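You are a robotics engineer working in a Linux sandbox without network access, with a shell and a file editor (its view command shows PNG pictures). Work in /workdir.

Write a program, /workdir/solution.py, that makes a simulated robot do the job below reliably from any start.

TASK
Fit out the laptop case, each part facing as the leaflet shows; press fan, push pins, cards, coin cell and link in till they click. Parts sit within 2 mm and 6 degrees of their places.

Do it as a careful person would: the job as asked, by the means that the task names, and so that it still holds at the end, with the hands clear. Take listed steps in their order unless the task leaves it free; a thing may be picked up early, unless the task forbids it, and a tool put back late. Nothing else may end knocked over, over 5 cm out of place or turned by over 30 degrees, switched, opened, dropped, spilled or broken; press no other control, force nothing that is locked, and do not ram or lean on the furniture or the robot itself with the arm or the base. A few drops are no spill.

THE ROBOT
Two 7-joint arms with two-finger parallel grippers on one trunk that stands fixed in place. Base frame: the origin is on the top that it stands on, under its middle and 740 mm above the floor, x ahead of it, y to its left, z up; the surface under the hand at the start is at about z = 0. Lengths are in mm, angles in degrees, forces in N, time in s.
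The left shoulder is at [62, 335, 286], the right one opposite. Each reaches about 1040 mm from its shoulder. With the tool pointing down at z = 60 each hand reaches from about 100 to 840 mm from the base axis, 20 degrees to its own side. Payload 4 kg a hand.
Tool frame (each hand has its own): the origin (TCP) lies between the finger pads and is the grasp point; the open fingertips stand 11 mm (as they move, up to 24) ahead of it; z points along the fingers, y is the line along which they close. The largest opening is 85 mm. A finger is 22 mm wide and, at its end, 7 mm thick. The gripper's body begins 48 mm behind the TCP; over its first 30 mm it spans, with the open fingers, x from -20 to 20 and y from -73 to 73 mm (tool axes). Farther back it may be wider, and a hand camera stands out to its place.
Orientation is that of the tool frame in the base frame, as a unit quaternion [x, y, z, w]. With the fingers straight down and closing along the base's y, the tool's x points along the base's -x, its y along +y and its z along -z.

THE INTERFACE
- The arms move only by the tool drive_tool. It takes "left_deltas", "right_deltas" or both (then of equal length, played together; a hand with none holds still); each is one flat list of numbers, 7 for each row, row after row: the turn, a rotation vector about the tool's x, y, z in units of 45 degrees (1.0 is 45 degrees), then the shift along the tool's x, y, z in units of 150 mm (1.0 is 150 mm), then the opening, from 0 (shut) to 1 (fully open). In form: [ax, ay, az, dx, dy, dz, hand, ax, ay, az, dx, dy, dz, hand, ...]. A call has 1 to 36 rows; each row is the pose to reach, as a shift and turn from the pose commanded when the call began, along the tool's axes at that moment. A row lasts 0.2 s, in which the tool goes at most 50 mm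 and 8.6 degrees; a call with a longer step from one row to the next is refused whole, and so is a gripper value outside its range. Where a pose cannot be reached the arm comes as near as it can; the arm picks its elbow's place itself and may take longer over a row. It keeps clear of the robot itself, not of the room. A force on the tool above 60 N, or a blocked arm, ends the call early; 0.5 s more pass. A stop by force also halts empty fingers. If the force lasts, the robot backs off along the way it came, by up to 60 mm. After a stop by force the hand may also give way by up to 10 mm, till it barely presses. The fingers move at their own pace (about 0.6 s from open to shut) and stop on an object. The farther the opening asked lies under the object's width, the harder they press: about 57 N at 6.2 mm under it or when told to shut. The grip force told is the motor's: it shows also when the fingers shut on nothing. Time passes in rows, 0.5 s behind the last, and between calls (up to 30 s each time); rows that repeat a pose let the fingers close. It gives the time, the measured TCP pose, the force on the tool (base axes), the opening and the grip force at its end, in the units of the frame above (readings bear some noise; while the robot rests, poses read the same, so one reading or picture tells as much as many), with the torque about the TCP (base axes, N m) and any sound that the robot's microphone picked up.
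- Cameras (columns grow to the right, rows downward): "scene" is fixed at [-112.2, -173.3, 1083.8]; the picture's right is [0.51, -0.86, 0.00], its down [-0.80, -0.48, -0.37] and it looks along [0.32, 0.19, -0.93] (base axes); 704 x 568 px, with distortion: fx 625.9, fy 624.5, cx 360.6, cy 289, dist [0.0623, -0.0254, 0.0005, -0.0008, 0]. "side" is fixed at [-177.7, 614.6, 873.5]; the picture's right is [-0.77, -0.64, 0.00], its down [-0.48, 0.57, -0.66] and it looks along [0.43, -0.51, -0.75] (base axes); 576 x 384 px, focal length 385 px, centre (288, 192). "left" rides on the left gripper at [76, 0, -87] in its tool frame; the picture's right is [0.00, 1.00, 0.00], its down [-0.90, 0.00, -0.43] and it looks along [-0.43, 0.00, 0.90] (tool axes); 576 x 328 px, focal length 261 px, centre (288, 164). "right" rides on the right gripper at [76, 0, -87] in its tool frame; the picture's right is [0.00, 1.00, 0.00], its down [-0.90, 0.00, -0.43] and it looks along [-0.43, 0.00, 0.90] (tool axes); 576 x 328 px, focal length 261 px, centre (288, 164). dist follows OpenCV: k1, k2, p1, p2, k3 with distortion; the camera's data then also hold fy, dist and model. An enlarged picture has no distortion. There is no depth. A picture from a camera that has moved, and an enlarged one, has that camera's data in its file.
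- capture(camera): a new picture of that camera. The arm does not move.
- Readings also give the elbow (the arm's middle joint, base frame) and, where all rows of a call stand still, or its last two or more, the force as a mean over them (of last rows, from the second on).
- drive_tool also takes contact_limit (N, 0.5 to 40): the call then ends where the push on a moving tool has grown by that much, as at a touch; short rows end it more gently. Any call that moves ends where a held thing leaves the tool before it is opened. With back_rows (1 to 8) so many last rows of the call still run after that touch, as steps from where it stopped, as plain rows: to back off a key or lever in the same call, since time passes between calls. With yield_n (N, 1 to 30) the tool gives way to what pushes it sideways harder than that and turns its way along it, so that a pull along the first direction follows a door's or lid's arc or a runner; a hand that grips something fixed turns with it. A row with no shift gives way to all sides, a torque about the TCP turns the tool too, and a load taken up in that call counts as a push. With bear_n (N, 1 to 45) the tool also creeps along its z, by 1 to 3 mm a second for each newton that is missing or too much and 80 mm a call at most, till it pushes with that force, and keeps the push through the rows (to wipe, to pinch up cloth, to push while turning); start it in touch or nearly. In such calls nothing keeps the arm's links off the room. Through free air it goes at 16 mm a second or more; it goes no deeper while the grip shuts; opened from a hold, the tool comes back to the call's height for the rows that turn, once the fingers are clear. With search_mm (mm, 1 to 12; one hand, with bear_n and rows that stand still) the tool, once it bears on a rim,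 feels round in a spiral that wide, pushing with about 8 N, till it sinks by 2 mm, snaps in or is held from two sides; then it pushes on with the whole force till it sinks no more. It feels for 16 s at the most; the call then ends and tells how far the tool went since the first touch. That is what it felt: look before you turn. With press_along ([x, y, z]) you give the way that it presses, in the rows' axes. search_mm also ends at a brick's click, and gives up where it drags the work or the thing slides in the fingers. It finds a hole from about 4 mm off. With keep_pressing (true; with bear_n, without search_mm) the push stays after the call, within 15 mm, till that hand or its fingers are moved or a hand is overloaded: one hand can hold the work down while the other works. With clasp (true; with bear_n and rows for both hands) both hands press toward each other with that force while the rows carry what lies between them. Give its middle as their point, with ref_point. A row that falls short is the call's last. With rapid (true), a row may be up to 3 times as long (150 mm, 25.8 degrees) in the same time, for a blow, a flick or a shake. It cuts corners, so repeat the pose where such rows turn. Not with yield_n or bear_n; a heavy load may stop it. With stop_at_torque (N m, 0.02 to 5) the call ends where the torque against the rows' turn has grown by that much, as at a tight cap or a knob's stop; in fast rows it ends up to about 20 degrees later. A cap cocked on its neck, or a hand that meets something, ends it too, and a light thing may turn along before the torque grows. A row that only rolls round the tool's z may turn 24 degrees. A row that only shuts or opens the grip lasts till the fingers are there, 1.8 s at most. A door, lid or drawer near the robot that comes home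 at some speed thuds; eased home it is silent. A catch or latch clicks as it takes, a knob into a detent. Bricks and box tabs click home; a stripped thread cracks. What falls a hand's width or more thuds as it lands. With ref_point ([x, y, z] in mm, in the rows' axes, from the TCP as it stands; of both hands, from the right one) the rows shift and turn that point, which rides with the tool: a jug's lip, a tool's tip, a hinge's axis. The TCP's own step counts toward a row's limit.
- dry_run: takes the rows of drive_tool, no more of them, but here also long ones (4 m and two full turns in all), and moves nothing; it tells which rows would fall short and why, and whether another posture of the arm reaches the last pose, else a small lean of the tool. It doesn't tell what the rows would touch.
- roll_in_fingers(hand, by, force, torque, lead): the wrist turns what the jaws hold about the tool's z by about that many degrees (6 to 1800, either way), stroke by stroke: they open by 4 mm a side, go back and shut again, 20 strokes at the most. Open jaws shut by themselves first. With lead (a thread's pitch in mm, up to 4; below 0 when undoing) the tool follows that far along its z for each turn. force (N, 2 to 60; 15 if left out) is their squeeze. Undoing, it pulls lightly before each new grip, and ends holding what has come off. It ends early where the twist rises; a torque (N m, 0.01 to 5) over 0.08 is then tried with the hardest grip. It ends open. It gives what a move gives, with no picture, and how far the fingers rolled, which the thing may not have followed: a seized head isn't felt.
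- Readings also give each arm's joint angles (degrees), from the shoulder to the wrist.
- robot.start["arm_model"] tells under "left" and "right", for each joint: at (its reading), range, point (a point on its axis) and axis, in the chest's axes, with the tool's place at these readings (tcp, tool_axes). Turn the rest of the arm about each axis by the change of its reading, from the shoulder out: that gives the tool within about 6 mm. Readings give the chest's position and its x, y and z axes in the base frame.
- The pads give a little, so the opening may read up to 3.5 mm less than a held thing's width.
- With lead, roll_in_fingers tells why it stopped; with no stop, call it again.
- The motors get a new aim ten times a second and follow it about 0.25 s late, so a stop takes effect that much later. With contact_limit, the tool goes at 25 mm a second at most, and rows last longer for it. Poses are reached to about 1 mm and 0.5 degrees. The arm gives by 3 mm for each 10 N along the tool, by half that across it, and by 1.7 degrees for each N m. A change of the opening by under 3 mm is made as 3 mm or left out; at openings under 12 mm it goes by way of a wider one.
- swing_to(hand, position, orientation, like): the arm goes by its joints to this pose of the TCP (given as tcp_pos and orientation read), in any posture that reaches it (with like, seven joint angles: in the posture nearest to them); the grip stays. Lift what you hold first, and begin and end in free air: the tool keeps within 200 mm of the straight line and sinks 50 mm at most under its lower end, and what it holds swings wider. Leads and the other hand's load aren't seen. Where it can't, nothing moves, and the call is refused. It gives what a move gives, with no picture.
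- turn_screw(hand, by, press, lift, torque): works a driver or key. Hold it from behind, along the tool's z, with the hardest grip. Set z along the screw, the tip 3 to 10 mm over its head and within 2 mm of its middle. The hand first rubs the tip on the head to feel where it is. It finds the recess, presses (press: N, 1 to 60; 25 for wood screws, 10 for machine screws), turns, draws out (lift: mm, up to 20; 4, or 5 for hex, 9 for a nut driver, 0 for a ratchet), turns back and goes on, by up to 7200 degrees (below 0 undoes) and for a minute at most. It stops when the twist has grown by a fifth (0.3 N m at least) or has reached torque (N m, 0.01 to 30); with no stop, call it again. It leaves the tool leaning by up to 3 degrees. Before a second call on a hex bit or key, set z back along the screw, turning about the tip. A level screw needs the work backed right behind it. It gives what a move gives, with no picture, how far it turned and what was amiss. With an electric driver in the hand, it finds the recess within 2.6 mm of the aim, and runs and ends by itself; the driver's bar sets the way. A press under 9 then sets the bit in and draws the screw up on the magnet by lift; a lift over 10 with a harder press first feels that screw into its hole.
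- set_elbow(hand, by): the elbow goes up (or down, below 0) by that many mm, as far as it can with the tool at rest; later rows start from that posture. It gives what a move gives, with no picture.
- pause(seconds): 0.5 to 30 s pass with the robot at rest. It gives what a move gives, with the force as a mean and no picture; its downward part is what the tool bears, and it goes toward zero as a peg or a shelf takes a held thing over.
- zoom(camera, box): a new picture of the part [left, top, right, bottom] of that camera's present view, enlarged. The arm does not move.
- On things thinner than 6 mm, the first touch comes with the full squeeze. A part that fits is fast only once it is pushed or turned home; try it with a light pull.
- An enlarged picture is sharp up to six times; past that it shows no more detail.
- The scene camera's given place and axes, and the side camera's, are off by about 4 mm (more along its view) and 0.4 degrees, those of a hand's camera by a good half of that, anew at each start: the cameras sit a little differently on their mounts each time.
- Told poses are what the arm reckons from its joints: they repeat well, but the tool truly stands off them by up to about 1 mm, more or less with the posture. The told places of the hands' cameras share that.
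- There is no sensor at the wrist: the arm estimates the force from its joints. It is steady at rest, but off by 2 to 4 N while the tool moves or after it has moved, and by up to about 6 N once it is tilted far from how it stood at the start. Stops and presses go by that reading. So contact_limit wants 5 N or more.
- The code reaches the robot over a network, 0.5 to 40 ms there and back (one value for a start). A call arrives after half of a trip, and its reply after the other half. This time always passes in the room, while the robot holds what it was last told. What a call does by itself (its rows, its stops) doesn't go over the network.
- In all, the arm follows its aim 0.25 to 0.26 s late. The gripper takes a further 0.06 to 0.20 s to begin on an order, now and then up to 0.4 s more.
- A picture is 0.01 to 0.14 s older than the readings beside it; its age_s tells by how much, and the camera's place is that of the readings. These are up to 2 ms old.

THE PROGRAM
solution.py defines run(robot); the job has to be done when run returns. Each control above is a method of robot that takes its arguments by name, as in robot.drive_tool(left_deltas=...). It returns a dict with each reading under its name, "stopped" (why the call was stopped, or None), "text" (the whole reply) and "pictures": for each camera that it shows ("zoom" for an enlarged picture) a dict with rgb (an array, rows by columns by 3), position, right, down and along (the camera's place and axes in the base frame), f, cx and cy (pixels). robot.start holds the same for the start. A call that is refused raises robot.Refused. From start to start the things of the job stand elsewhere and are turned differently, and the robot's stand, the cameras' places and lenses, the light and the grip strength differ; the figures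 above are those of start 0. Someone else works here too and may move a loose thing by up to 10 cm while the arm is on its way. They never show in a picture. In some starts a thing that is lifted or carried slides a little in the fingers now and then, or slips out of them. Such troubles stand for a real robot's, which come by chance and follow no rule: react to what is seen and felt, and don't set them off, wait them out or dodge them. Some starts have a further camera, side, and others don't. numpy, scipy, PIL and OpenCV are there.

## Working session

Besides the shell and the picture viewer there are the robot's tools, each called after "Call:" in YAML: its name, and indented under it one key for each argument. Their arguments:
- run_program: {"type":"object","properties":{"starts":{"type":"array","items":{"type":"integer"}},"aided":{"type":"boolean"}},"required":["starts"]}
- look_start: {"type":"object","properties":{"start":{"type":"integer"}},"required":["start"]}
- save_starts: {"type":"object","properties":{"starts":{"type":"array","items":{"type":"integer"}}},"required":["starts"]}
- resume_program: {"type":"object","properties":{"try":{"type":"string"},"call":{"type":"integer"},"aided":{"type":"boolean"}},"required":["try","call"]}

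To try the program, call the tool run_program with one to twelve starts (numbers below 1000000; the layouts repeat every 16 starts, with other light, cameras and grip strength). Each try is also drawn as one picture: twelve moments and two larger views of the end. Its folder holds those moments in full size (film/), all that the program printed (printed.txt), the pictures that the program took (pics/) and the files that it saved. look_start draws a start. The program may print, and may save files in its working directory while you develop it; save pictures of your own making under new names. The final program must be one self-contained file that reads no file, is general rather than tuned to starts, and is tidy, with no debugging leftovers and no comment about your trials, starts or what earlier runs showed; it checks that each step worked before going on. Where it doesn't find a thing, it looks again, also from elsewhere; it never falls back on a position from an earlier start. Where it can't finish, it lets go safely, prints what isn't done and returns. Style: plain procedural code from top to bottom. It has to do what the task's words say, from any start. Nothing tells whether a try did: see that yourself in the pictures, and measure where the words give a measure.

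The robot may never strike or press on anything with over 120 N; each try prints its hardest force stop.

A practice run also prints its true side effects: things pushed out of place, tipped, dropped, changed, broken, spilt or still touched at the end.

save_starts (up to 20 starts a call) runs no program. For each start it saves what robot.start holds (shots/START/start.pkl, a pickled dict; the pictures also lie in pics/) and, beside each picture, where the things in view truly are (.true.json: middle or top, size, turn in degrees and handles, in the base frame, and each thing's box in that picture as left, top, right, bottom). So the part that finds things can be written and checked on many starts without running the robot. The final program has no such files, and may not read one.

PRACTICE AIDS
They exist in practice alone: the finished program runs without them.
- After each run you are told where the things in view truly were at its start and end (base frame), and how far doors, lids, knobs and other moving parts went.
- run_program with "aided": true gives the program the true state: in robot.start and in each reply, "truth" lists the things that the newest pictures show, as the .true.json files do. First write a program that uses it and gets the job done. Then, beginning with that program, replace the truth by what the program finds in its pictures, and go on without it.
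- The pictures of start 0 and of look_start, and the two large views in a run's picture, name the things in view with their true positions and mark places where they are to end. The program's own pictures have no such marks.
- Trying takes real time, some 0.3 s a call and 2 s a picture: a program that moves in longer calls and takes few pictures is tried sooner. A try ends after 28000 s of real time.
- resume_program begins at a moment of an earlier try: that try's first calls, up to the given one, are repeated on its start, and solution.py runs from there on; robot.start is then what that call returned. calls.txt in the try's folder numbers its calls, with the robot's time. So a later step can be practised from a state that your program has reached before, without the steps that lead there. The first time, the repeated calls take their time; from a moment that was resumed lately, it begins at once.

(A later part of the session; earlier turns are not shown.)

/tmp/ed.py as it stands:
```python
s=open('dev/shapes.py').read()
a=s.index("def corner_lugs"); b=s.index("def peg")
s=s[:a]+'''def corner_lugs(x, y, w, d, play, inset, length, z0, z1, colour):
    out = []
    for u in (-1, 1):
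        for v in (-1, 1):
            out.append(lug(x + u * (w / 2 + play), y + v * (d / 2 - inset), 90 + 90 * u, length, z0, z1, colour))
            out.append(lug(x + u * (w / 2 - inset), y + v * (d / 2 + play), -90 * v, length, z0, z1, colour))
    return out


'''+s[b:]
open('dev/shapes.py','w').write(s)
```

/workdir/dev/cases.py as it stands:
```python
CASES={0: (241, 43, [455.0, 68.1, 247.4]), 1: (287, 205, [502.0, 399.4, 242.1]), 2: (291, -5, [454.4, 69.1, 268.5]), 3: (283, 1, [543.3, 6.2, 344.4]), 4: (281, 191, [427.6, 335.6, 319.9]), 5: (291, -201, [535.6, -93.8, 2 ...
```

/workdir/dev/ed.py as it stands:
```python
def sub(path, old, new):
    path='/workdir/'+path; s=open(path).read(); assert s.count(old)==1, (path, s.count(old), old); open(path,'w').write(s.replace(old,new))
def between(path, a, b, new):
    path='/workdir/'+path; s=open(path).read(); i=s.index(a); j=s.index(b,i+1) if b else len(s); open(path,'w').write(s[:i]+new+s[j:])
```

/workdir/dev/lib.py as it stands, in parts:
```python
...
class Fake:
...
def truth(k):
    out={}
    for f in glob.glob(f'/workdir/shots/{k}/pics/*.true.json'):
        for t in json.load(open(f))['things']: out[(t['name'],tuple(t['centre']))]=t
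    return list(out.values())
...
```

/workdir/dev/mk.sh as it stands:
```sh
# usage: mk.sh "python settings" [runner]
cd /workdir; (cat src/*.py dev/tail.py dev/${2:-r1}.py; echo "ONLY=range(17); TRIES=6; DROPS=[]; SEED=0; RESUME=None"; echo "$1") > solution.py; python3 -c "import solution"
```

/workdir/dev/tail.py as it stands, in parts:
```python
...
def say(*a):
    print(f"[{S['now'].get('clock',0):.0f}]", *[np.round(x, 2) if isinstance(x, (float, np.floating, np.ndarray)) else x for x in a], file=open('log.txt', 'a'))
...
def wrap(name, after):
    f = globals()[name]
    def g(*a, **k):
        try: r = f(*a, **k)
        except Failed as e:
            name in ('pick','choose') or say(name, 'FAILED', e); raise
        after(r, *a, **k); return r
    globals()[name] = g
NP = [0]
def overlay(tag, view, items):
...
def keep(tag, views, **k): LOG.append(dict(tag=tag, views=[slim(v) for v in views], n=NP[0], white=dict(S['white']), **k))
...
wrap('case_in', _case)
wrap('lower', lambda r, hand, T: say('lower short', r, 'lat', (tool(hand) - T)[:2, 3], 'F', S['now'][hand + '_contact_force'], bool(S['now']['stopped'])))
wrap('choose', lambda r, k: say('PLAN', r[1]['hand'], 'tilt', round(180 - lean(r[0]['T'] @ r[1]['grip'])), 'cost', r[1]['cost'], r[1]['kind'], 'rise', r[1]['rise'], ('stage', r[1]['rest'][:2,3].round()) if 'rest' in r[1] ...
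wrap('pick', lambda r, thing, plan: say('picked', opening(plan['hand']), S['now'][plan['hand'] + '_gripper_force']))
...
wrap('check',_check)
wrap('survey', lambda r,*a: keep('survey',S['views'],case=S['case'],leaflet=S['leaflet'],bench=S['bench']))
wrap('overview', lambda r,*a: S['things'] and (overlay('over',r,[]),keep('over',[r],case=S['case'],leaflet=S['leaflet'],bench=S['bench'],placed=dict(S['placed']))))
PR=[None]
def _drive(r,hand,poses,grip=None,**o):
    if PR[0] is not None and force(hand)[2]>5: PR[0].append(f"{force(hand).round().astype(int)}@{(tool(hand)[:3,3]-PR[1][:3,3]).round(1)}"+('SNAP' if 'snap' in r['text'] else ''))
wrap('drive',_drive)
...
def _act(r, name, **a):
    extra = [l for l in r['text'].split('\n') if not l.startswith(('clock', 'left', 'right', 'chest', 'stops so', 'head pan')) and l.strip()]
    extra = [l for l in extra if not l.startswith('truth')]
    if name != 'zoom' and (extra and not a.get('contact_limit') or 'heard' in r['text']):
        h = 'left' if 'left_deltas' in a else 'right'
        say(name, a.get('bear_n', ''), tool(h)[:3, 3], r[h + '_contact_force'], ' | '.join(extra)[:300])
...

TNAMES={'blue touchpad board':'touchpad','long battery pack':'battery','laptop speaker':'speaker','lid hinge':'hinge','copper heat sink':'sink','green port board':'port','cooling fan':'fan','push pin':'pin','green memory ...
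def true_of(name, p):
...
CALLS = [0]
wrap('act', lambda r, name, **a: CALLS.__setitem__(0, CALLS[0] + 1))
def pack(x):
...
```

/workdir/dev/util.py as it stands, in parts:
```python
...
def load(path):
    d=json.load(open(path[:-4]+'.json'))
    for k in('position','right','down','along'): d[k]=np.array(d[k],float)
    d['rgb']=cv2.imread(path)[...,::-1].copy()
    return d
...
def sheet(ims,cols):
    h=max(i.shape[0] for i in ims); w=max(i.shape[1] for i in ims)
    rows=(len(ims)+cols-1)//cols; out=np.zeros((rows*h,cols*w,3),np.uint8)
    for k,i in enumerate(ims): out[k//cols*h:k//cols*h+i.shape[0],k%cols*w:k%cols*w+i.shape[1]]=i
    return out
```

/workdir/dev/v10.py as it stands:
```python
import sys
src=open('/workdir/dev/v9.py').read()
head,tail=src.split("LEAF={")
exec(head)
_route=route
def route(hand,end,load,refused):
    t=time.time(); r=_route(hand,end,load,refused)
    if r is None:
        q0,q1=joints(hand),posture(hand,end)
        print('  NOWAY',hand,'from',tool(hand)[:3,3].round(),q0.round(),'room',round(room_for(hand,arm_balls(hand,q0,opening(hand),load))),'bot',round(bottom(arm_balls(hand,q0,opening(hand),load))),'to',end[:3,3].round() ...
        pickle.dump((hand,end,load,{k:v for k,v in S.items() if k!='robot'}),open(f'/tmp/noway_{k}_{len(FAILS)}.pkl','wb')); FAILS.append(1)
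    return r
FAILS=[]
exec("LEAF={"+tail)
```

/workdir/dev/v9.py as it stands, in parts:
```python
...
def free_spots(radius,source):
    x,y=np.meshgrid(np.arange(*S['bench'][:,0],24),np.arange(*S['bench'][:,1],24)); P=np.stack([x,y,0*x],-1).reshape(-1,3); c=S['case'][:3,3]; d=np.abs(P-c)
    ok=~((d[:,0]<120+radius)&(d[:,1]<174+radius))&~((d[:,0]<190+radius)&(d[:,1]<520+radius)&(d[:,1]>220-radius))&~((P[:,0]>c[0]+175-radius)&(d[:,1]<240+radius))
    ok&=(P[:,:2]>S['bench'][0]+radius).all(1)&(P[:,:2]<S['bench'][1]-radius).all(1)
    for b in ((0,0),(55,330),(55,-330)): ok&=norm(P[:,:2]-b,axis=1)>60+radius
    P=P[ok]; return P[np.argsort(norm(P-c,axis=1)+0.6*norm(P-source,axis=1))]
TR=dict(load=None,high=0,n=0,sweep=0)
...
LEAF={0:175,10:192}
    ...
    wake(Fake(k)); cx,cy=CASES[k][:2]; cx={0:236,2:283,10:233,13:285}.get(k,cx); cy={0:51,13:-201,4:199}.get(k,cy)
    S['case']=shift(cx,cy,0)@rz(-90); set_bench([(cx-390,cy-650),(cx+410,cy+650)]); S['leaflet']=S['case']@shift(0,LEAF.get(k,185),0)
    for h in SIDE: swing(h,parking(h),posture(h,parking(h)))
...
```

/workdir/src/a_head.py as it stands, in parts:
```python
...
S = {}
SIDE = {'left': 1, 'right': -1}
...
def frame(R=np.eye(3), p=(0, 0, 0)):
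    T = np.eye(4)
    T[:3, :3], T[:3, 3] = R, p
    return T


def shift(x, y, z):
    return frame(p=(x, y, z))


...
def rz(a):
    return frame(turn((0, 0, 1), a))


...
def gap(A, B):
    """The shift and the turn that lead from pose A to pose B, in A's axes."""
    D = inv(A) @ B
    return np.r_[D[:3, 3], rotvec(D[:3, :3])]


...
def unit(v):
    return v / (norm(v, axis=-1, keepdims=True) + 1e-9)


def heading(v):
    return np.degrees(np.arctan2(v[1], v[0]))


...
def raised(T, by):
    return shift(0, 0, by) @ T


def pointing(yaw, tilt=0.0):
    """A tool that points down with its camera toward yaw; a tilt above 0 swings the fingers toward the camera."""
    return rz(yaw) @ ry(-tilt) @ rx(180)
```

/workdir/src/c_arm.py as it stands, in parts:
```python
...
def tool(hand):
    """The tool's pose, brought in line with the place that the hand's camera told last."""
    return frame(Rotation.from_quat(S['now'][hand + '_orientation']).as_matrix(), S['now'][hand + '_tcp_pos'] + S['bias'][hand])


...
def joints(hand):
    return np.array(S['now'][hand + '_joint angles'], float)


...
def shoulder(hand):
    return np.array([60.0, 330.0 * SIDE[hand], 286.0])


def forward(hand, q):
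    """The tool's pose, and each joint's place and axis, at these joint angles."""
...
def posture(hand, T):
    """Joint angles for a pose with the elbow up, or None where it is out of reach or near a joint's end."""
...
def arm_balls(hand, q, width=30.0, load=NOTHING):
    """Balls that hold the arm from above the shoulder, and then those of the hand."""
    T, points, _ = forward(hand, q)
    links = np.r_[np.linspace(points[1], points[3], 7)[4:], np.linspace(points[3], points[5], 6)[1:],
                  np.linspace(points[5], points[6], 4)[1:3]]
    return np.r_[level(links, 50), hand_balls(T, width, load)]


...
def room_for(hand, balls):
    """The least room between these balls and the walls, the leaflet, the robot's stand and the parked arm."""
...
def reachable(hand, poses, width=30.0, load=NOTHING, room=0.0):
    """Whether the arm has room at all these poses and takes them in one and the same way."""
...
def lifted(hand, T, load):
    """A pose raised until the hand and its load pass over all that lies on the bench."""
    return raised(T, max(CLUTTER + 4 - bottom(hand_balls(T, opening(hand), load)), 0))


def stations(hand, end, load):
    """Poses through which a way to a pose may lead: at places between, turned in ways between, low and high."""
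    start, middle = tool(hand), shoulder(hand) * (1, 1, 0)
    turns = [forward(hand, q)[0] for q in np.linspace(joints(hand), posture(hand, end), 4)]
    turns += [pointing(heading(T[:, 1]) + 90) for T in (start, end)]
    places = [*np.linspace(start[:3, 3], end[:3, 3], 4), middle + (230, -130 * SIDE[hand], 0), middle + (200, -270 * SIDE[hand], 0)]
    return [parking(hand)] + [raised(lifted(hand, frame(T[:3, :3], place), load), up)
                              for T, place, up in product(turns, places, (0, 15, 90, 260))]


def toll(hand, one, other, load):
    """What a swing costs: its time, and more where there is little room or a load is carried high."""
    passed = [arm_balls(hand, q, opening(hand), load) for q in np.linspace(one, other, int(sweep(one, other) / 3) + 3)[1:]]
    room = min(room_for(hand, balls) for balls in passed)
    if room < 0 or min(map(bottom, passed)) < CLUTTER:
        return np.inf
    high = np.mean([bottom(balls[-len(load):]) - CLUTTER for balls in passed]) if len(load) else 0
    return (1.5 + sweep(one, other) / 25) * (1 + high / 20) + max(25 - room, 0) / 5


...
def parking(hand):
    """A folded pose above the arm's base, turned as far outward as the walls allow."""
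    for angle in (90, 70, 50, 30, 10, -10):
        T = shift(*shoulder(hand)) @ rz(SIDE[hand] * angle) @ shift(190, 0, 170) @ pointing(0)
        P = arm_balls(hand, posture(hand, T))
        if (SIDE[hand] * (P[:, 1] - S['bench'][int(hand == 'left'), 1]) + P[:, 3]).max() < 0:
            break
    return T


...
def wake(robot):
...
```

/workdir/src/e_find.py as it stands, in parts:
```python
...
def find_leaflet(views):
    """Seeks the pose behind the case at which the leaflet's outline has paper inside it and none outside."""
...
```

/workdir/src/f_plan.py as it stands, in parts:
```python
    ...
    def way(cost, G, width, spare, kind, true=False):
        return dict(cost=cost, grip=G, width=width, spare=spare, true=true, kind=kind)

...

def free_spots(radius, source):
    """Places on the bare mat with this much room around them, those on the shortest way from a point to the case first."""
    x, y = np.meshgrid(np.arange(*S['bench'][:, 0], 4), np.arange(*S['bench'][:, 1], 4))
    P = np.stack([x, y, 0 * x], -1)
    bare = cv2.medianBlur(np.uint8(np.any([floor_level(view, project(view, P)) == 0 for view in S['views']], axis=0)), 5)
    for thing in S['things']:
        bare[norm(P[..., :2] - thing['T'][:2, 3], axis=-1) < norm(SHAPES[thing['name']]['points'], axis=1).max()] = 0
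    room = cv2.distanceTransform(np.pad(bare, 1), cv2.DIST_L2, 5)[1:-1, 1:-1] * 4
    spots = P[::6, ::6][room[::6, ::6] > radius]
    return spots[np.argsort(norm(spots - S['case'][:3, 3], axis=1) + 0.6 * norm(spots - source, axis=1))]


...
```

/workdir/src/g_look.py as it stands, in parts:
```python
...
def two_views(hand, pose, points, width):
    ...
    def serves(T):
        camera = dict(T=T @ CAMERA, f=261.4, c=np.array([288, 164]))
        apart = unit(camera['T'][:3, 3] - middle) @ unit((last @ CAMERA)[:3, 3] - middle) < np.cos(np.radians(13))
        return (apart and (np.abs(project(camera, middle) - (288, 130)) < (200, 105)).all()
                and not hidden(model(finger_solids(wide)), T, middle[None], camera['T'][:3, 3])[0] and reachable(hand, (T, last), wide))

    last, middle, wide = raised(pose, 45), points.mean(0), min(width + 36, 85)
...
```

View /tmp/a.png

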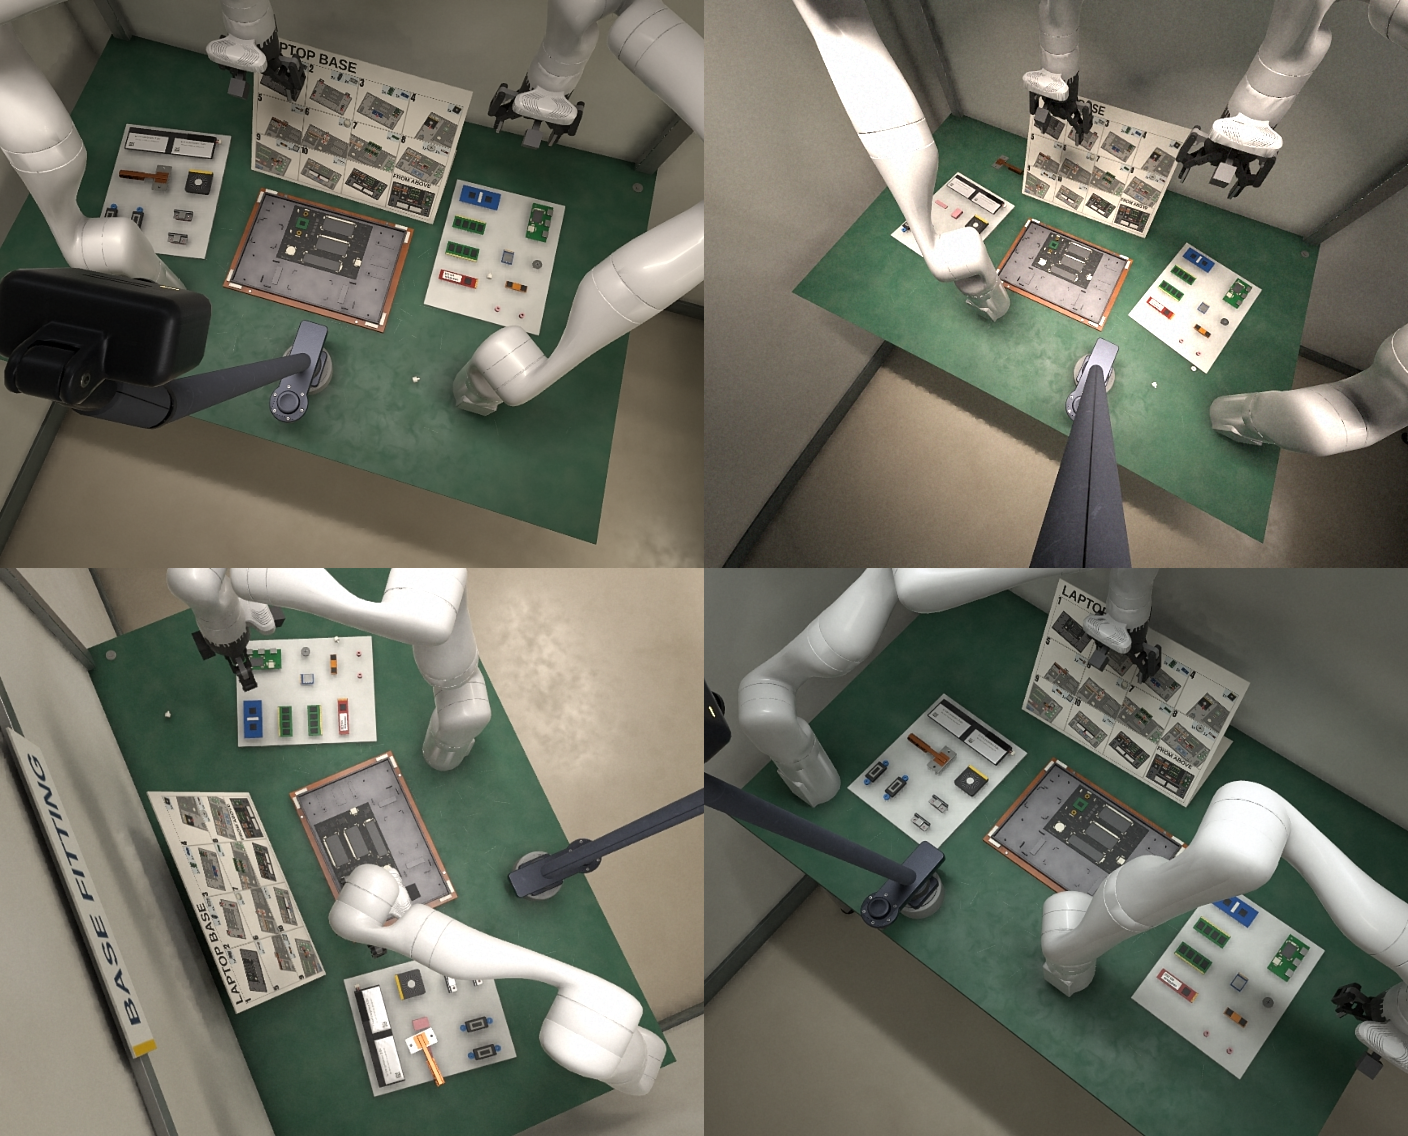

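```bash
cd /workdir; ls shots/5/pics shots/21/pics; python3 - <<'E'
import cv2,sys,glob,json
sys.path.insert(0,'dev')
from util import sheet
ims=[]
for k in (5,21):
    for f in sorted(glob.glob(f'shots/{k}/pics/*.png')):
        im=cv2.imread(f); 
        for t in json.load(open(f.replace('.png','.true.json')))['things']:
            if t['name']=='push pin' or 'leaflet' in t['name']:
                print(k,f[-9:],t); b=t.get('box'); 
                if b: cv2.rectangle(im,(int(b[0])-4,int(b[1])-4),(int(b[2])+4,int(b[3])+4),(0,0,255),1)
        ims.append(cv2.resize(im,(576,int(576*im.shape[0]/im.shape[1]))))
cv2.imwrite('/tmp/a.png',sheet(ims,3))
E
```

```text
shots/21/pics:
000_left.json
000_left.png
000_left.true.json
000_right.json
000_right.png
000_right.true.json
000_scene.json
000_scene.png
000_scene.true.json
000_side.json
000_side.png
000_side.true.json

shots/5/pics:
000_left.json
000_left.png
000_left.true.json
000_right.json
000_right.png
000_right.true.json
000_scene.json
000_scene.png
000_scene.true.json
000_side.json
000_side.png
000_side.true.json
5 _left.png {'name': 'push pin', 'centre': [532.0, -433.0, 6.0], 'size': [11.0, 11.0, 14.0], 'yaw': 109.0, 'tilt': 90, 'foot_top_z': [0.0, 11.0], 'box': [2, 101, 18, 111]}
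5 _left.png {'name': 'push pin', 'centre': [490.0, -386.0, 6.0], 'size': [11.0, 11.0, 14.0], 'yaw': 110.0, 'tilt': 90, 'foot_top_z': [0.0, 11.0], 'box': [26, 64, 42, 76]}
5 right.png {'name': 'push pin', 'centre': [532.0, -433.0, 6.0], 'size': [11.0, 11.0, 14.0], 'yaw': 109.0, 'tilt': 90, 'foot_top_z': [0.0, 11.0]}
5 right.png {'name': 'push pin', 'centre': [490.0, -386.0, 6.0], 'size': [11.0, 11.0, 14.0], 'yaw': 110.0, 'tilt': 90, 'foot_top_z': [0.0, 11.0], 'box': [506, 262, 516, 269]}
5 scene.png {'name': 'push pin', 'centre': [532.0, -433.0, 6.0], 'size': [11.0, 11.0, 14.0], 'yaw': 109.0, 'tilt': 90, 'foot_top_z': [0.0, 11.0]}
5 scene.png {'name': 'push pin', 'centre': [490.0, -386.0, 6.0], 'size': [11.0, 11.0, 14.0], 'yaw': 110.0, 'tilt': 90, 'foot_top_z': [0.0, 11.0]}
5 _side.png {'name': 'push pin', 'centre': [532.0, -433.0, 6.0], 'size': [11.0, 11.0, 14.0], 'yaw': 109.0, 'tilt': 90, 'foot_top_z': [0.0, 11.0]}
5 _side.png {'name': 'push pin', 'centre': [490.0, -386.0, 6.0], 'size': [11.0, 11.0, 14.0], 'yaw': 110.0, 'tilt': 90, 'foot_top_z': [0.0, 11.0]}
21 _left.png {'name': 'push pin', 'centre': [532.0, -433.0, 6.0], 'size': [11.0, 11.0, 14.0], 'yaw': 109.0, 'tilt': 90, 'foot_top_z': [0.0, 11.0], 'box': [38, 157, 51, 166]}
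21 _left.png {'name': 'push pin', 'centre': [490.0, -386.0, 6.0], 'size': [11.0, 11.0, 14.0], 'yaw': 110.0, 'tilt': 90, 'foot_top_z': [0.0, 11.0], 'box': [61, 129, 74, 138]}
21 right.png {'name': 'push pin', 'centre': [532.0, -433.0, 6.0], 'size': [11.0, 11.0, 14.0], 'yaw': 109.0, 'tilt': 90, 'foot_top_z': [0.0, 11.0], 'box': [405, 156, 415, 164]}
21 right.png {'name': 'push pin', 'centre': [490.0, -386.0, 6.0], 'size': [11.0, 11.0, 14.0], 'yaw': 110.0, 'tilt': 90, 'foot_top_z': [0.0, 11.0], 'box': [439, 133, 449, 140]}
21 scene.png {'name': 'push pin', 'centre': [532.0, -433.0, 6.0], 'size': [11.0, 11.0, 14.0], 'yaw': 109.0, 'tilt': 90, 'foot_top_z': [0.0, 11.0], 'box': [319, 488, 327, 496]}
21 scene.png {'name': 'push pin', 'centre': [490.0, -386.0, 6.0], 'size': [11.0, 11.0, 14.0], 'yaw': 110.0, 'tilt': 90, 'foot_top_z': [0.0, 11.0], 'box': [334, 456, 341, 464]}
21 _side.png {'name': 'push pin', 'centre': [532.0, -433.0, 6.0], 'size': [11.0, 11.0, 14.0], 'yaw': 109.0, 'tilt': 90, 'foot_top_z': [0.0, 11.0]}
21 _side.png {'name': 'push pin', 'centre': [490.0, -386.0, 6.0], 'size': [11.0, 11.0, 14.0], 'yaw': 110.0, 'tilt': 90, 'foot_top_z': [0.0, 11.0]}
```

View /tmp/a.png

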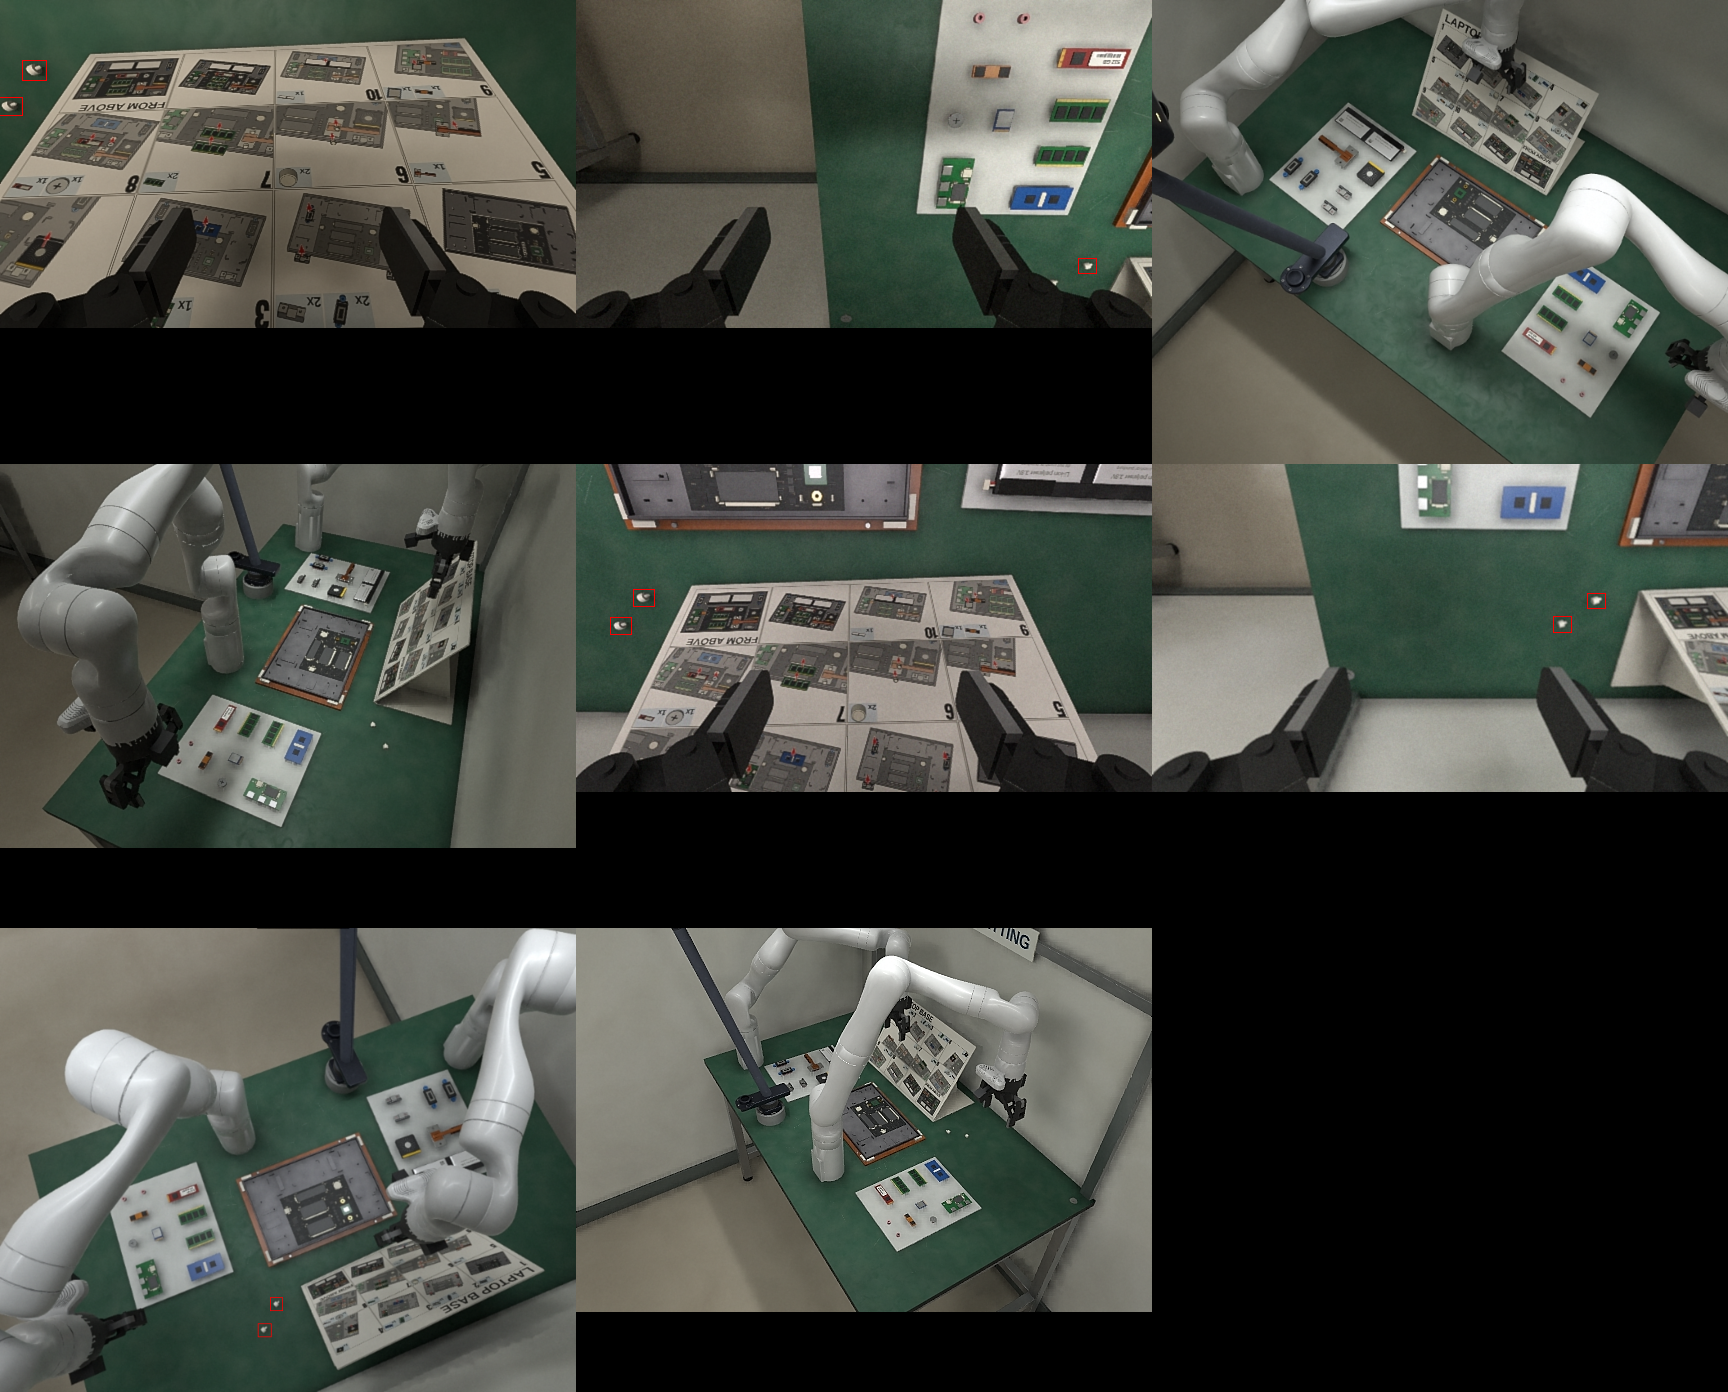

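```bash
cd /workdir; cat dev/cases.py; cat > /tmp/leaf.py <<'E'
exec(open('/workdir/dev/lib.py').read())
out={}
for k in range(16):
    wake(Fake(k)); cx,cy=CASES[k][:2]; cx={0:236,2:283,10:233,13:285}.get(k,cx); cy={0:51,13:-201,4:199}.get(k,cy)
    S['case']=shift(cx,cy,0)@rz(-90); views=[]
    for kk in (k,k+16,k+32):
        if not os.path.isdir(f'shots/{kk}'): continue
        for cam,p in Fake(kk).start['pictures'].items():
            rgb=np.float32(p['rgb']); w=np.percentile(rgb.min(-1),90); S['white'][f'{kk}{cam}']=np.array([w]*3)
            if cam=='scene' and 'dist' in p:
                K=np.array([[p['f'],0,p['cx']],[0,p['f'],p['cy']],[0,0,1.]]); rgb=cv2.undistort(rgb,K,np.array(p['dist']))
            views.append(dict(T=frame(np.c_[p['right'],p['down'],p['along']],p['position']),f=p['f'],c=np.array([p['cx'],p['cy']])-.5,rgb=rgb,hand=f'{kk}{cam}'))
    s,L=find_leaflet(views); d=gap(S['case'],L); out[k]=(round(d[0]),round(d[1]),round(d[5])); print(k,round(s,1),out[k])
open('dev/cases.py','a').write(f'\nLEAFS={out}\n')
E
python3 /tmp/leaf.py
```

```text
CASES={0: (241, 43, [455.0, 68.1, 247.4]), 1: (287, 205, [502.0, 399.4, 242.1]), 2: (291, -5, [454.4, 69.1, 268.5]), 3: (283, 1, [543.3, 6.2, 344.4]), 4: (281, 191, [427.6, 335.6, 319.9]), 5: (291, -201, [535.6, -93.8, 241.6]), 6: (289, 107, [433.5, 152.8, 292.5]), 7: (277, 107, [431.5, 159.6, 335.3]), 8: (289, -205, [372.1, -54.2, 250.1]), 9: (295, 193, [422.2, 342.4, 299.5]), 10: (239, 201, [449.9, 305.2, 263.5]), 11: (225, 49, [419.4, 189.0, 283.8]), 12: (291, 99, [476.7, 259.6, 328.7]), 13: (303, -197, [369.9, -70.9, 351.2]), 14: (281, 201, [432.2, 467.8, 248.7]), 15: (279, -201, [372.2, -53.5, 331.9])}
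0 57.8 (0, 195, 0)
1 33.2 (24, 205, 0)
2 38.8 (-6, 200, 0)
3 63.2 (0, 200, 0)
4 42.2 (-78, 180, 3)
5 29.4 (-90, 175, 3)
6 32.3 (6, 175, 0)
7 32.3 (-30, 205, -3)
8 37.5 (-6, 190, 0)
9 39.4 (6, 185, 0)
10 50.4 (-36, 200, 0)
11 31.4 (0, 155, -3)
12 44.3 (84, 200, 0)
13 36.6 (-72, 160, 6)
14 39.1 (0, 200, 0)
15 35.1 (24, 185, 6)
```

```bash
cd /workdir; python3 - <<'E'
exec(open('/workdir/dev/ed.py').read())
sub('dev/v9.py',"shift(0,LEAF.get(k,185),0)","shift(*LEAFS[k][:2],0)@rz(LEAFS[k][2])")
between('src/c_arm.py','def stations(','def toll(','''def folded(hand, angle):
    """A pose high above the arm's base, from which the arm can turn any way."""
    return shift(*shoulder(hand)) @ rz(angle) @ shift(190, 0, 170) @ pointing(0)


def stations(hand, end, load):
    """Poses through which a way to a pose may lead: at places between, turned in ways between, low and high."""
    start, middle = tool(hand), shoulder(hand) * (1, 1, 0)
    A, B = start[:3, 3], end[:3, 3]
    turns = [forward(hand, q)[0] for q in np.linspace(joints(hand), posture(hand, end), 4)]
    turns += [pointing(heading(T[:, 1]) + 90) for T in (start, end)]
    places = [*np.linspace(A, B, 4), middle + (230, -130 * SIDE[hand], 0), middle + (200, -270 * SIDE[hand], 0)]
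    places += [middle + 250 * unit((P - middle) * (1, 1, 0)) for P in (A, B)]
    drawn_in = [folded(hand, heading(P - middle)) for P in (A, B)] + [raised(T, up) for T in (start, end) for up in (45, 150)]
    return drawn_in + [raised(lifted(hand, frame(T[:3, :3], place * (1, 1, 0)), load), up)
                       for T, place, up in product(turns, places, (0, 15, 90, 260))]


''')
sub('src/c_arm.py',"T = shift(*shoulder(hand)) @ rz(SIDE[hand] * angle) @ shift(190, 0, 170) @ pointing(0)","T = folded(hand, SIDE[hand] * angle)")
sub('src/c_arm.py','''    """A folded pose above the arm's base, turned as far outward as the walls allow."""''','''    """The folded pose that is turned as far outward as the walls allow."""''')
sub('src/f_plan.py',"""    return spots[np.argsort(norm(spots - S['case'][:3, 3], axis=1) + 0.6 * norm(spots - source, axis=1))]""",
"""    return spots[np.argsort(detour(spots, source))]""")
sub('src/f_plan.py',"def free_spots(",'''def detour(spots, source):
    """What the way from a point to the case costs by way of these spots. Behind the robot's stand there is little room."""
    return norm(spots - S['case'][:3, 3], axis=1) + 0.6 * norm(spots - source, axis=1) + 5 * np.maximum(60 - spots[:, 0], 0)


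def free_spots(''')
sub('dev/v9.py',"np.argsort(norm(P-c,axis=1)+0.6*norm(P-source,axis=1))","np.argsort(detour(P,source))")
sub('src/g_look.py',"and reachable(hand, (T, last), wide))","and reachable(hand, (T, last), wide)\n                and room_for(hand, arm_balls(hand, posture(hand, T), 85)) > 6)")
E
(timeout 570 python3 dev/v10.py 0,1,2,3,4,5,6,7 > /tmp/o1.txt 2>&1 &) ; timeout 570 python3 dev/v10.py 8,9,10,11,12,13,14,15; cat /tmp/o1.txt
```

```text
8 pin:r8^50/4 pin:r8^52/4 | swings 143 sweep 5097 cpu 34s
9 pin:r8^50/4 pin:l22^50/3>(120,118) pin:r8^50/3 | swings 169 sweep 6181 cpu 25s
10 !!speaker:there is no second view pin:l0^35/2>(468,-90) pin:r8^50/4 pin:l35^50/4>(57,151) pin:r8^50/4 | swings 195 sweep 6973 cpu 48s
11 hin:l30^35/2>(483,359) pin:r8^53/3 pin:l15^35/4>(457,-289) pin:r8^80/7 | swings 208 sweep 7297 cpu 64s
12 pin:l8^50/3 pin:r0^35/1>(116,72) pin:r8^51/3 | swings 153 sweep 5289 cpu 30s
13 hin:l0^35/3>(87,-107) pin:r8^54/4 pin:r8^55/3 | swings 176 sweep 6258 cpu 34s
14 pin:r8^50/3 pin:l0^35/2>(106,78) pin:r8^50/4 | swings 185 sweep 6664 cpu 30s
15 pin:r8^55/3 pin:r8^54/3 | swings 155 sweep 5303 cpu 26s
0 hin:r8^35/3>(38,169) pin:r0^35/2>(60,145) pin:r8^50/4 pin:r18^35/1>(470,-237) pin:r8^50/7 | swings 183 sweep 6549 cpu 50s
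1 pin:r8^50/4 pin:r8^55/5 | swings 168 sweep 5986 cpu 28s
2 pin:r8^54/4 pin:l8^35/2>(108,-102) pin:l8^51/2 | swings 181 sweep 6450 cpu 21s
3 pin:l8^50/4 pin:r8^53/4 | swings 175 sweep 6173 cpu 27s
4 hin:l30^35/4>(83,197) pin:r8^50/3 pin:l8^51/4 | swings 189 sweep 6849 cpu 44s
5 pin:r8^53/5 pin:r8^52/3 | swings 145 sweep 5113 cpu 30s
6 hin:r15^35/3>(91,153) hin:l30^35/2>(91,153) pin:r8^50/5 pin:r15^35/2>(113,129) pin:r8^50/4 | swings 185 sweep 6258 cpu 50s
7 hin:l30^35/2>(79,201) pin:l8^51/2 pin:r8^80/6 | swings 165 sweep 5843 cpu 37s
```

```bash
cd /workdir; python3 - <<'E'
exec(open('/workdir/dev/ed.py').read())
sub('dev/tail.py',"wrap('survey', lambda r,*a: keep('survey',S['views'],case=S['case'],leaflet=S['leaflet'],bench=S['bench']))","wrap('survey', lambda r,*a: keep('survey',r,case=S['case'],leaflet=S['leaflet'],bench=S['bench']))")
sub('dev/tail.py',"wrap('overview', lambda r,*a: S['things'] and (overlay('over',r,[]),keep('over',[r],case=S['case'],leaflet=S['leaflet'],bench=S['bench'],placed=dict(S['placed']))))",
"""def _changes(r,old,new):
    im=np.clip(new['rgb'],0,255).astype(np.uint8).copy(); e=cv2.morphologyEx(np.uint8(r),cv2.MORPH_GRADIENT,np.ones((2,2)))>0; im[e]=(255,0,255)
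    NP[0]+=1; cv2.imwrite(f'o{NP[0]:03d}_chg.png', im[..., ::-1]); say('changes',NP[0],f'{r.mean():.3f}'); keep('chg',[old,new],case=S['case'],leaflet=S['leaflet'],bench=S['bench'],placed=dict(S['placed']))
wrap('changes',_changes)
wrap('feel_in',lambda r,hand,T: say('FEEL',r,(tool(hand)-T)[:2,3]))""")
sub('dev/tail.py',"'snap' in r['text']","'snap' in S['now']['text']")
sub('dev/tail.py',"h = 'left' if 'left_deltas' in a else 'right'","h = a.get('hand', 'left' if 'left_deltas' in a else 'right')")
sub('dev/tail.py',"say('lower short', r, 'lat', (tool(hand) - T)[:2, 3],","say('lower short', r, 'lat', (tool(hand) - T)[:2, 3], 'bias', S['bias'][hand],")
sub('dev/tail.py',"wrap('act', lambda r, name, **a: CALLS.__setitem__(0, CALLS[0] + 1))","""def _count(r, name, **a):
    CALLS[0] += 1
    if r['clock'] > BUDGET: raise RuntimeError('out of time')
wrap('act', _count)""")
sub('dev/mk.sh',"RESUME=None","RESUME=None; BUDGET=2200")
sub('dev/tail.py',"'rise', r[1]['rise'],","'rise', r[1]['rise'], 'spread', r[1]['spread'],")
E
bash dev/mk.sh "TRIES=10"
```

```text
(no output)
```

Call:
run_program:
  starts: [0,10,4]
  aided: true

```text
start 0: the program ran to its end; ended at 1601 s after 886 calls; force stops 0; side effects: none; picture: runs/019_start0/film.png
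truly, at the start (base frame, mm): blue touchpad board middle [419.0, -238.0, 15.0], turned -88.0 degrees; long battery pack middle [410.0, 402.0, 16.0], turned -92.0 degrees; laptop speaker middle [218.0, 501.0, 18.0], turned -92.0 degrees; lid hinge middle [240.0, 350.0, 18.0], turned -92.0 degrees; laptop speaker middle [216.0, 445.0, 18.0], turned -92.0 degrees; lid hinge middle [186.0, 352.0, 18.0], turned -92.0 degrees; copper heat sink middle [6.0, 153.0, 6.0], turned 76.0 degrees; green port board middle [400.0, -373.0, 17.0], turned -88.0 degrees; cooling fan middle [319.0, 329.0, 18.0], turned -92.0 degrees; push pin middle [391.0, -96.0, 6.0], turned 44.0 degrees; push pin middle [380.0, -427.0, 6.0], turned -64.0 degrees; green memory module middle [349.0, -232.0, 15.0], turned -88.0 degrees; green memory module middle [285.0, -234.0, 15.0], turned 92.0 degrees; red storage card middle [224.0, -242.0, 15.0], turned -88.0 degrees; coin cell middle [304.0, -390.0, 15.0], turned -88.0 degrees; radio card middle [302.0, -328.0, 15.0], turned -88.0 degrees
truly, at the end (base frame, mm): blue touchpad board middle [169.0, 50.0, 13.0], turned -90.0 degrees; long battery pack middle [169.0, 44.0, 18.0], turned -90.0 degrees; laptop speaker middle [169.0, -84.0, 16.0], turned -90.0 degrees; lid hinge middle [327.0, -72.0, 16.0], turned -90.0 degrees; laptop speaker middle [169.0, 184.0, 16.0], turned -90.0 degrees; lid hinge middle [327.0, 172.0, 16.0], turned -90.0 degrees; copper heat sink middle [296.0, 147.0, 17.0], turned -90.0 degrees; green port board middle [264.0, -75.0, 17.0], turned -90.0 degrees; cooling fan middle [253.0, 174.0, 16.0], turned -90.0 degrees; push pin middle [318.0, 108.0, 21.0], turned -123.0 degrees; push pin middle [272.0, 108.0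, 21.0], turned -46.0 degrees; green memory module middle [263.0, 32.0, 17.0], turned -90.0 degrees; green memory module middle [309.0, 32.0, 17.0], turned -90.0 degrees; red storage card middle [223.0, 42.0, 17.0], turned -90.0 degrees; coin cell middle [229.0, 112.0, 17.0], turned -90.0 degrees; radio card middle [275.0, -68.0, 19.0], turned -90.0 degrees
all parts are in

start 10: the program ran to its end; ended at 1856 s after 933 calls; force stops 0; side effects: none; picture: runs/019_start10/film.png
truly, at the start (base frame, mm): blue touchpad board middle [432.0, -144.0, 15.0], turned -104.0 degrees; long battery pack middle [352.0, 562.0, 16.0], turned -99.0 degrees; laptop speaker middle [173.0, 683.0, 18.0], turned -99.0 degrees; lid hinge middle [177.0, 530.0, 18.0], turned -99.0 degrees; laptop speaker middle [164.0, 628.0, 18.0], turned -99.0 degrees; lid hinge middle [123.0, 539.0, 18.0], turned -99.0 degrees; copper heat sink middle [507.0, 533.0, 6.0], turned 81.0 degrees; green port board middle [377.0, -268.0, 17.0], turned -104.0 degrees; cooling fan middle [253.0, 500.0, 18.0], turned -99.0 degrees; push pin middle [129.0, -221.0, 7.0], turned 133.0 degrees; green memory module middle [368.0, -119.0, 15.0], turned -104.0 degrees; green memory module middle [306.0, -103.0, 15.0], turned 76.0 degrees; red storage card middle [244.0, -93.0, 15.0], turned -104.0 degrees; coin cell middle [280.0, -257.0, 15.0], turned -104.0 degrees; radio card middle [296.0, -197.0, 15.0], turned -104.0 degrees; orange link connector middle [230.0, -211.0, 16.0], turned -104.0 degrees
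truly, at the end (base frame, mm): blue touchpad board middle [169.0, 200.0, 13.0], turned -90.0 degrees; long battery pack middle [169.0, 193.0, 18.0], turned -90.0 degrees; laptop speaker middle [169.0, 334.0, 16.0], turned -90.0 degrees; lid hinge middle [326.0, 78.0, 16.0], turned -90.0 degrees; laptop speaker middle [169.0, 66.0, 16.0], turned -90.0 degrees; lid hinge middle [326.0, 322.0, 16.0], turned -90.0 degrees; copper heat sink middle [295.0, 296.0, 17.0], turned -90.0 degrees; green port board middle [263.0, 75.0, 17.0], turned -90.0 degrees; cooling fan middle [253.0, 324.0, 16.0], turned -90.0 degrees; push pin middle [272.0, 258.0, 21.0], turned 43.0 degrees; push pin middle [318.0, 258.0, 21.0], turned 100.0 degrees; green memory module middle [309.0, 182.0, 17.0], turned -90.0 degrees; green memory module middle [263.0, 182.0, 17.0], turned -90.0 degrees; red storage card middle [223.0, 192.0, 17.0], turned -90.0 degrees; coin cell middle [229.0, 262.0, 17.0], turned -90.0 degrees; radio card middle [274.0, 82.0, 19.0], turned -90.0 degrees
all parts are in

start 4: the program ran to its end; ended at 1916 s after 984 calls; force stops 0; side effects: none; picture: runs/019_start4/film.png
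truly, at the start (base frame, mm): blue touchpad board middle [412.0, -126.0, 15.0], turned -95.0 degrees; long battery pack middle [328.0, 546.0, 16.0], turned -103.0 degrees; laptop speaker middle [158.0, 680.0, 18.0], turned -103.0 degrees; lid hinge middle [151.0, 528.0, 18.0], turned -103.0 degrees; laptop speaker middle [145.0, 625.0, 18.0], turned -103.0 degrees; lid hinge middle [98.0, 540.0, 18.0], turned -103.0 degrees; copper heat sink middle [270.0, 637.0, 15.0], turned -105.0 degrees; green port board middle [378.0, -258.0, 17.0], turned -95.0 degrees; cooling fan middle [225.0, 492.0, 18.0], turned -103.0 degrees; push pin middle [156.0, -256.0, 12.0], turned 54.0 degrees; push pin middle [322.0, -194.0, 12.0], turned 116.0 degrees; green memory module middle [344.0, -112.0, 15.0], turned -95.0 degrees; green memory module middle [280.0, -107.0, 15.0], turned 85.0 degrees; red storage card middle [218.0, -108.0, 15.0], turned -95.0 degrees; coin cell middle [281.0, -264.0, 15.0], turned -95.0 degrees; radio card middle [286.0, -202.0, 15.0], turned -95.0 degrees
truly, at the end (base frame, mm): blue touchpad board middle [219.0, 201.0, 13.0], turned -90.0 degrees; long battery pack middle [220.0, 194.0, 19.0], turned -90.0 degrees; laptop speaker middle [219.0, 335.0, 16.0], turned -90.0 degrees; lid hinge middle [377.0, 78.0, 16.0], turned -90.0 degrees; laptop speaker middle [220.0, 66.0, 16.0], turned -90.0 degrees; lid hinge middle [377.0, 323.0, 16.0], turned -90.0 degrees; copper heat sink middle [346.0, 296.0, 17.0], turned -90.0 degrees; green port board middle [313.0, 75.0, 17.0], turned -90.0 degrees; cooling fan middle [304.0, 324.0, 16.0], turned -90.0 degrees; push pin middle [369.0, 258.0, 21.0], turned -163.0 degrees; push pin middle [323.0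, 258.0, 21.0], turned -121.0 degrees; green memory module middle [360.0, 182.0, 17.0], turned -90.0 degrees; green memory module middle [314.0, 182.0, 17.0], turned -90.0 degrees; red storage card middle [274.0, 192.0, 17.0], turned -90.0 degrees; coin cell middle [280.0, 262.0, 17.0], turned -91.0 degrees; radio card middle [324.0, 82.0, 19.0], turned -90.0 degrees
all parts are in
```

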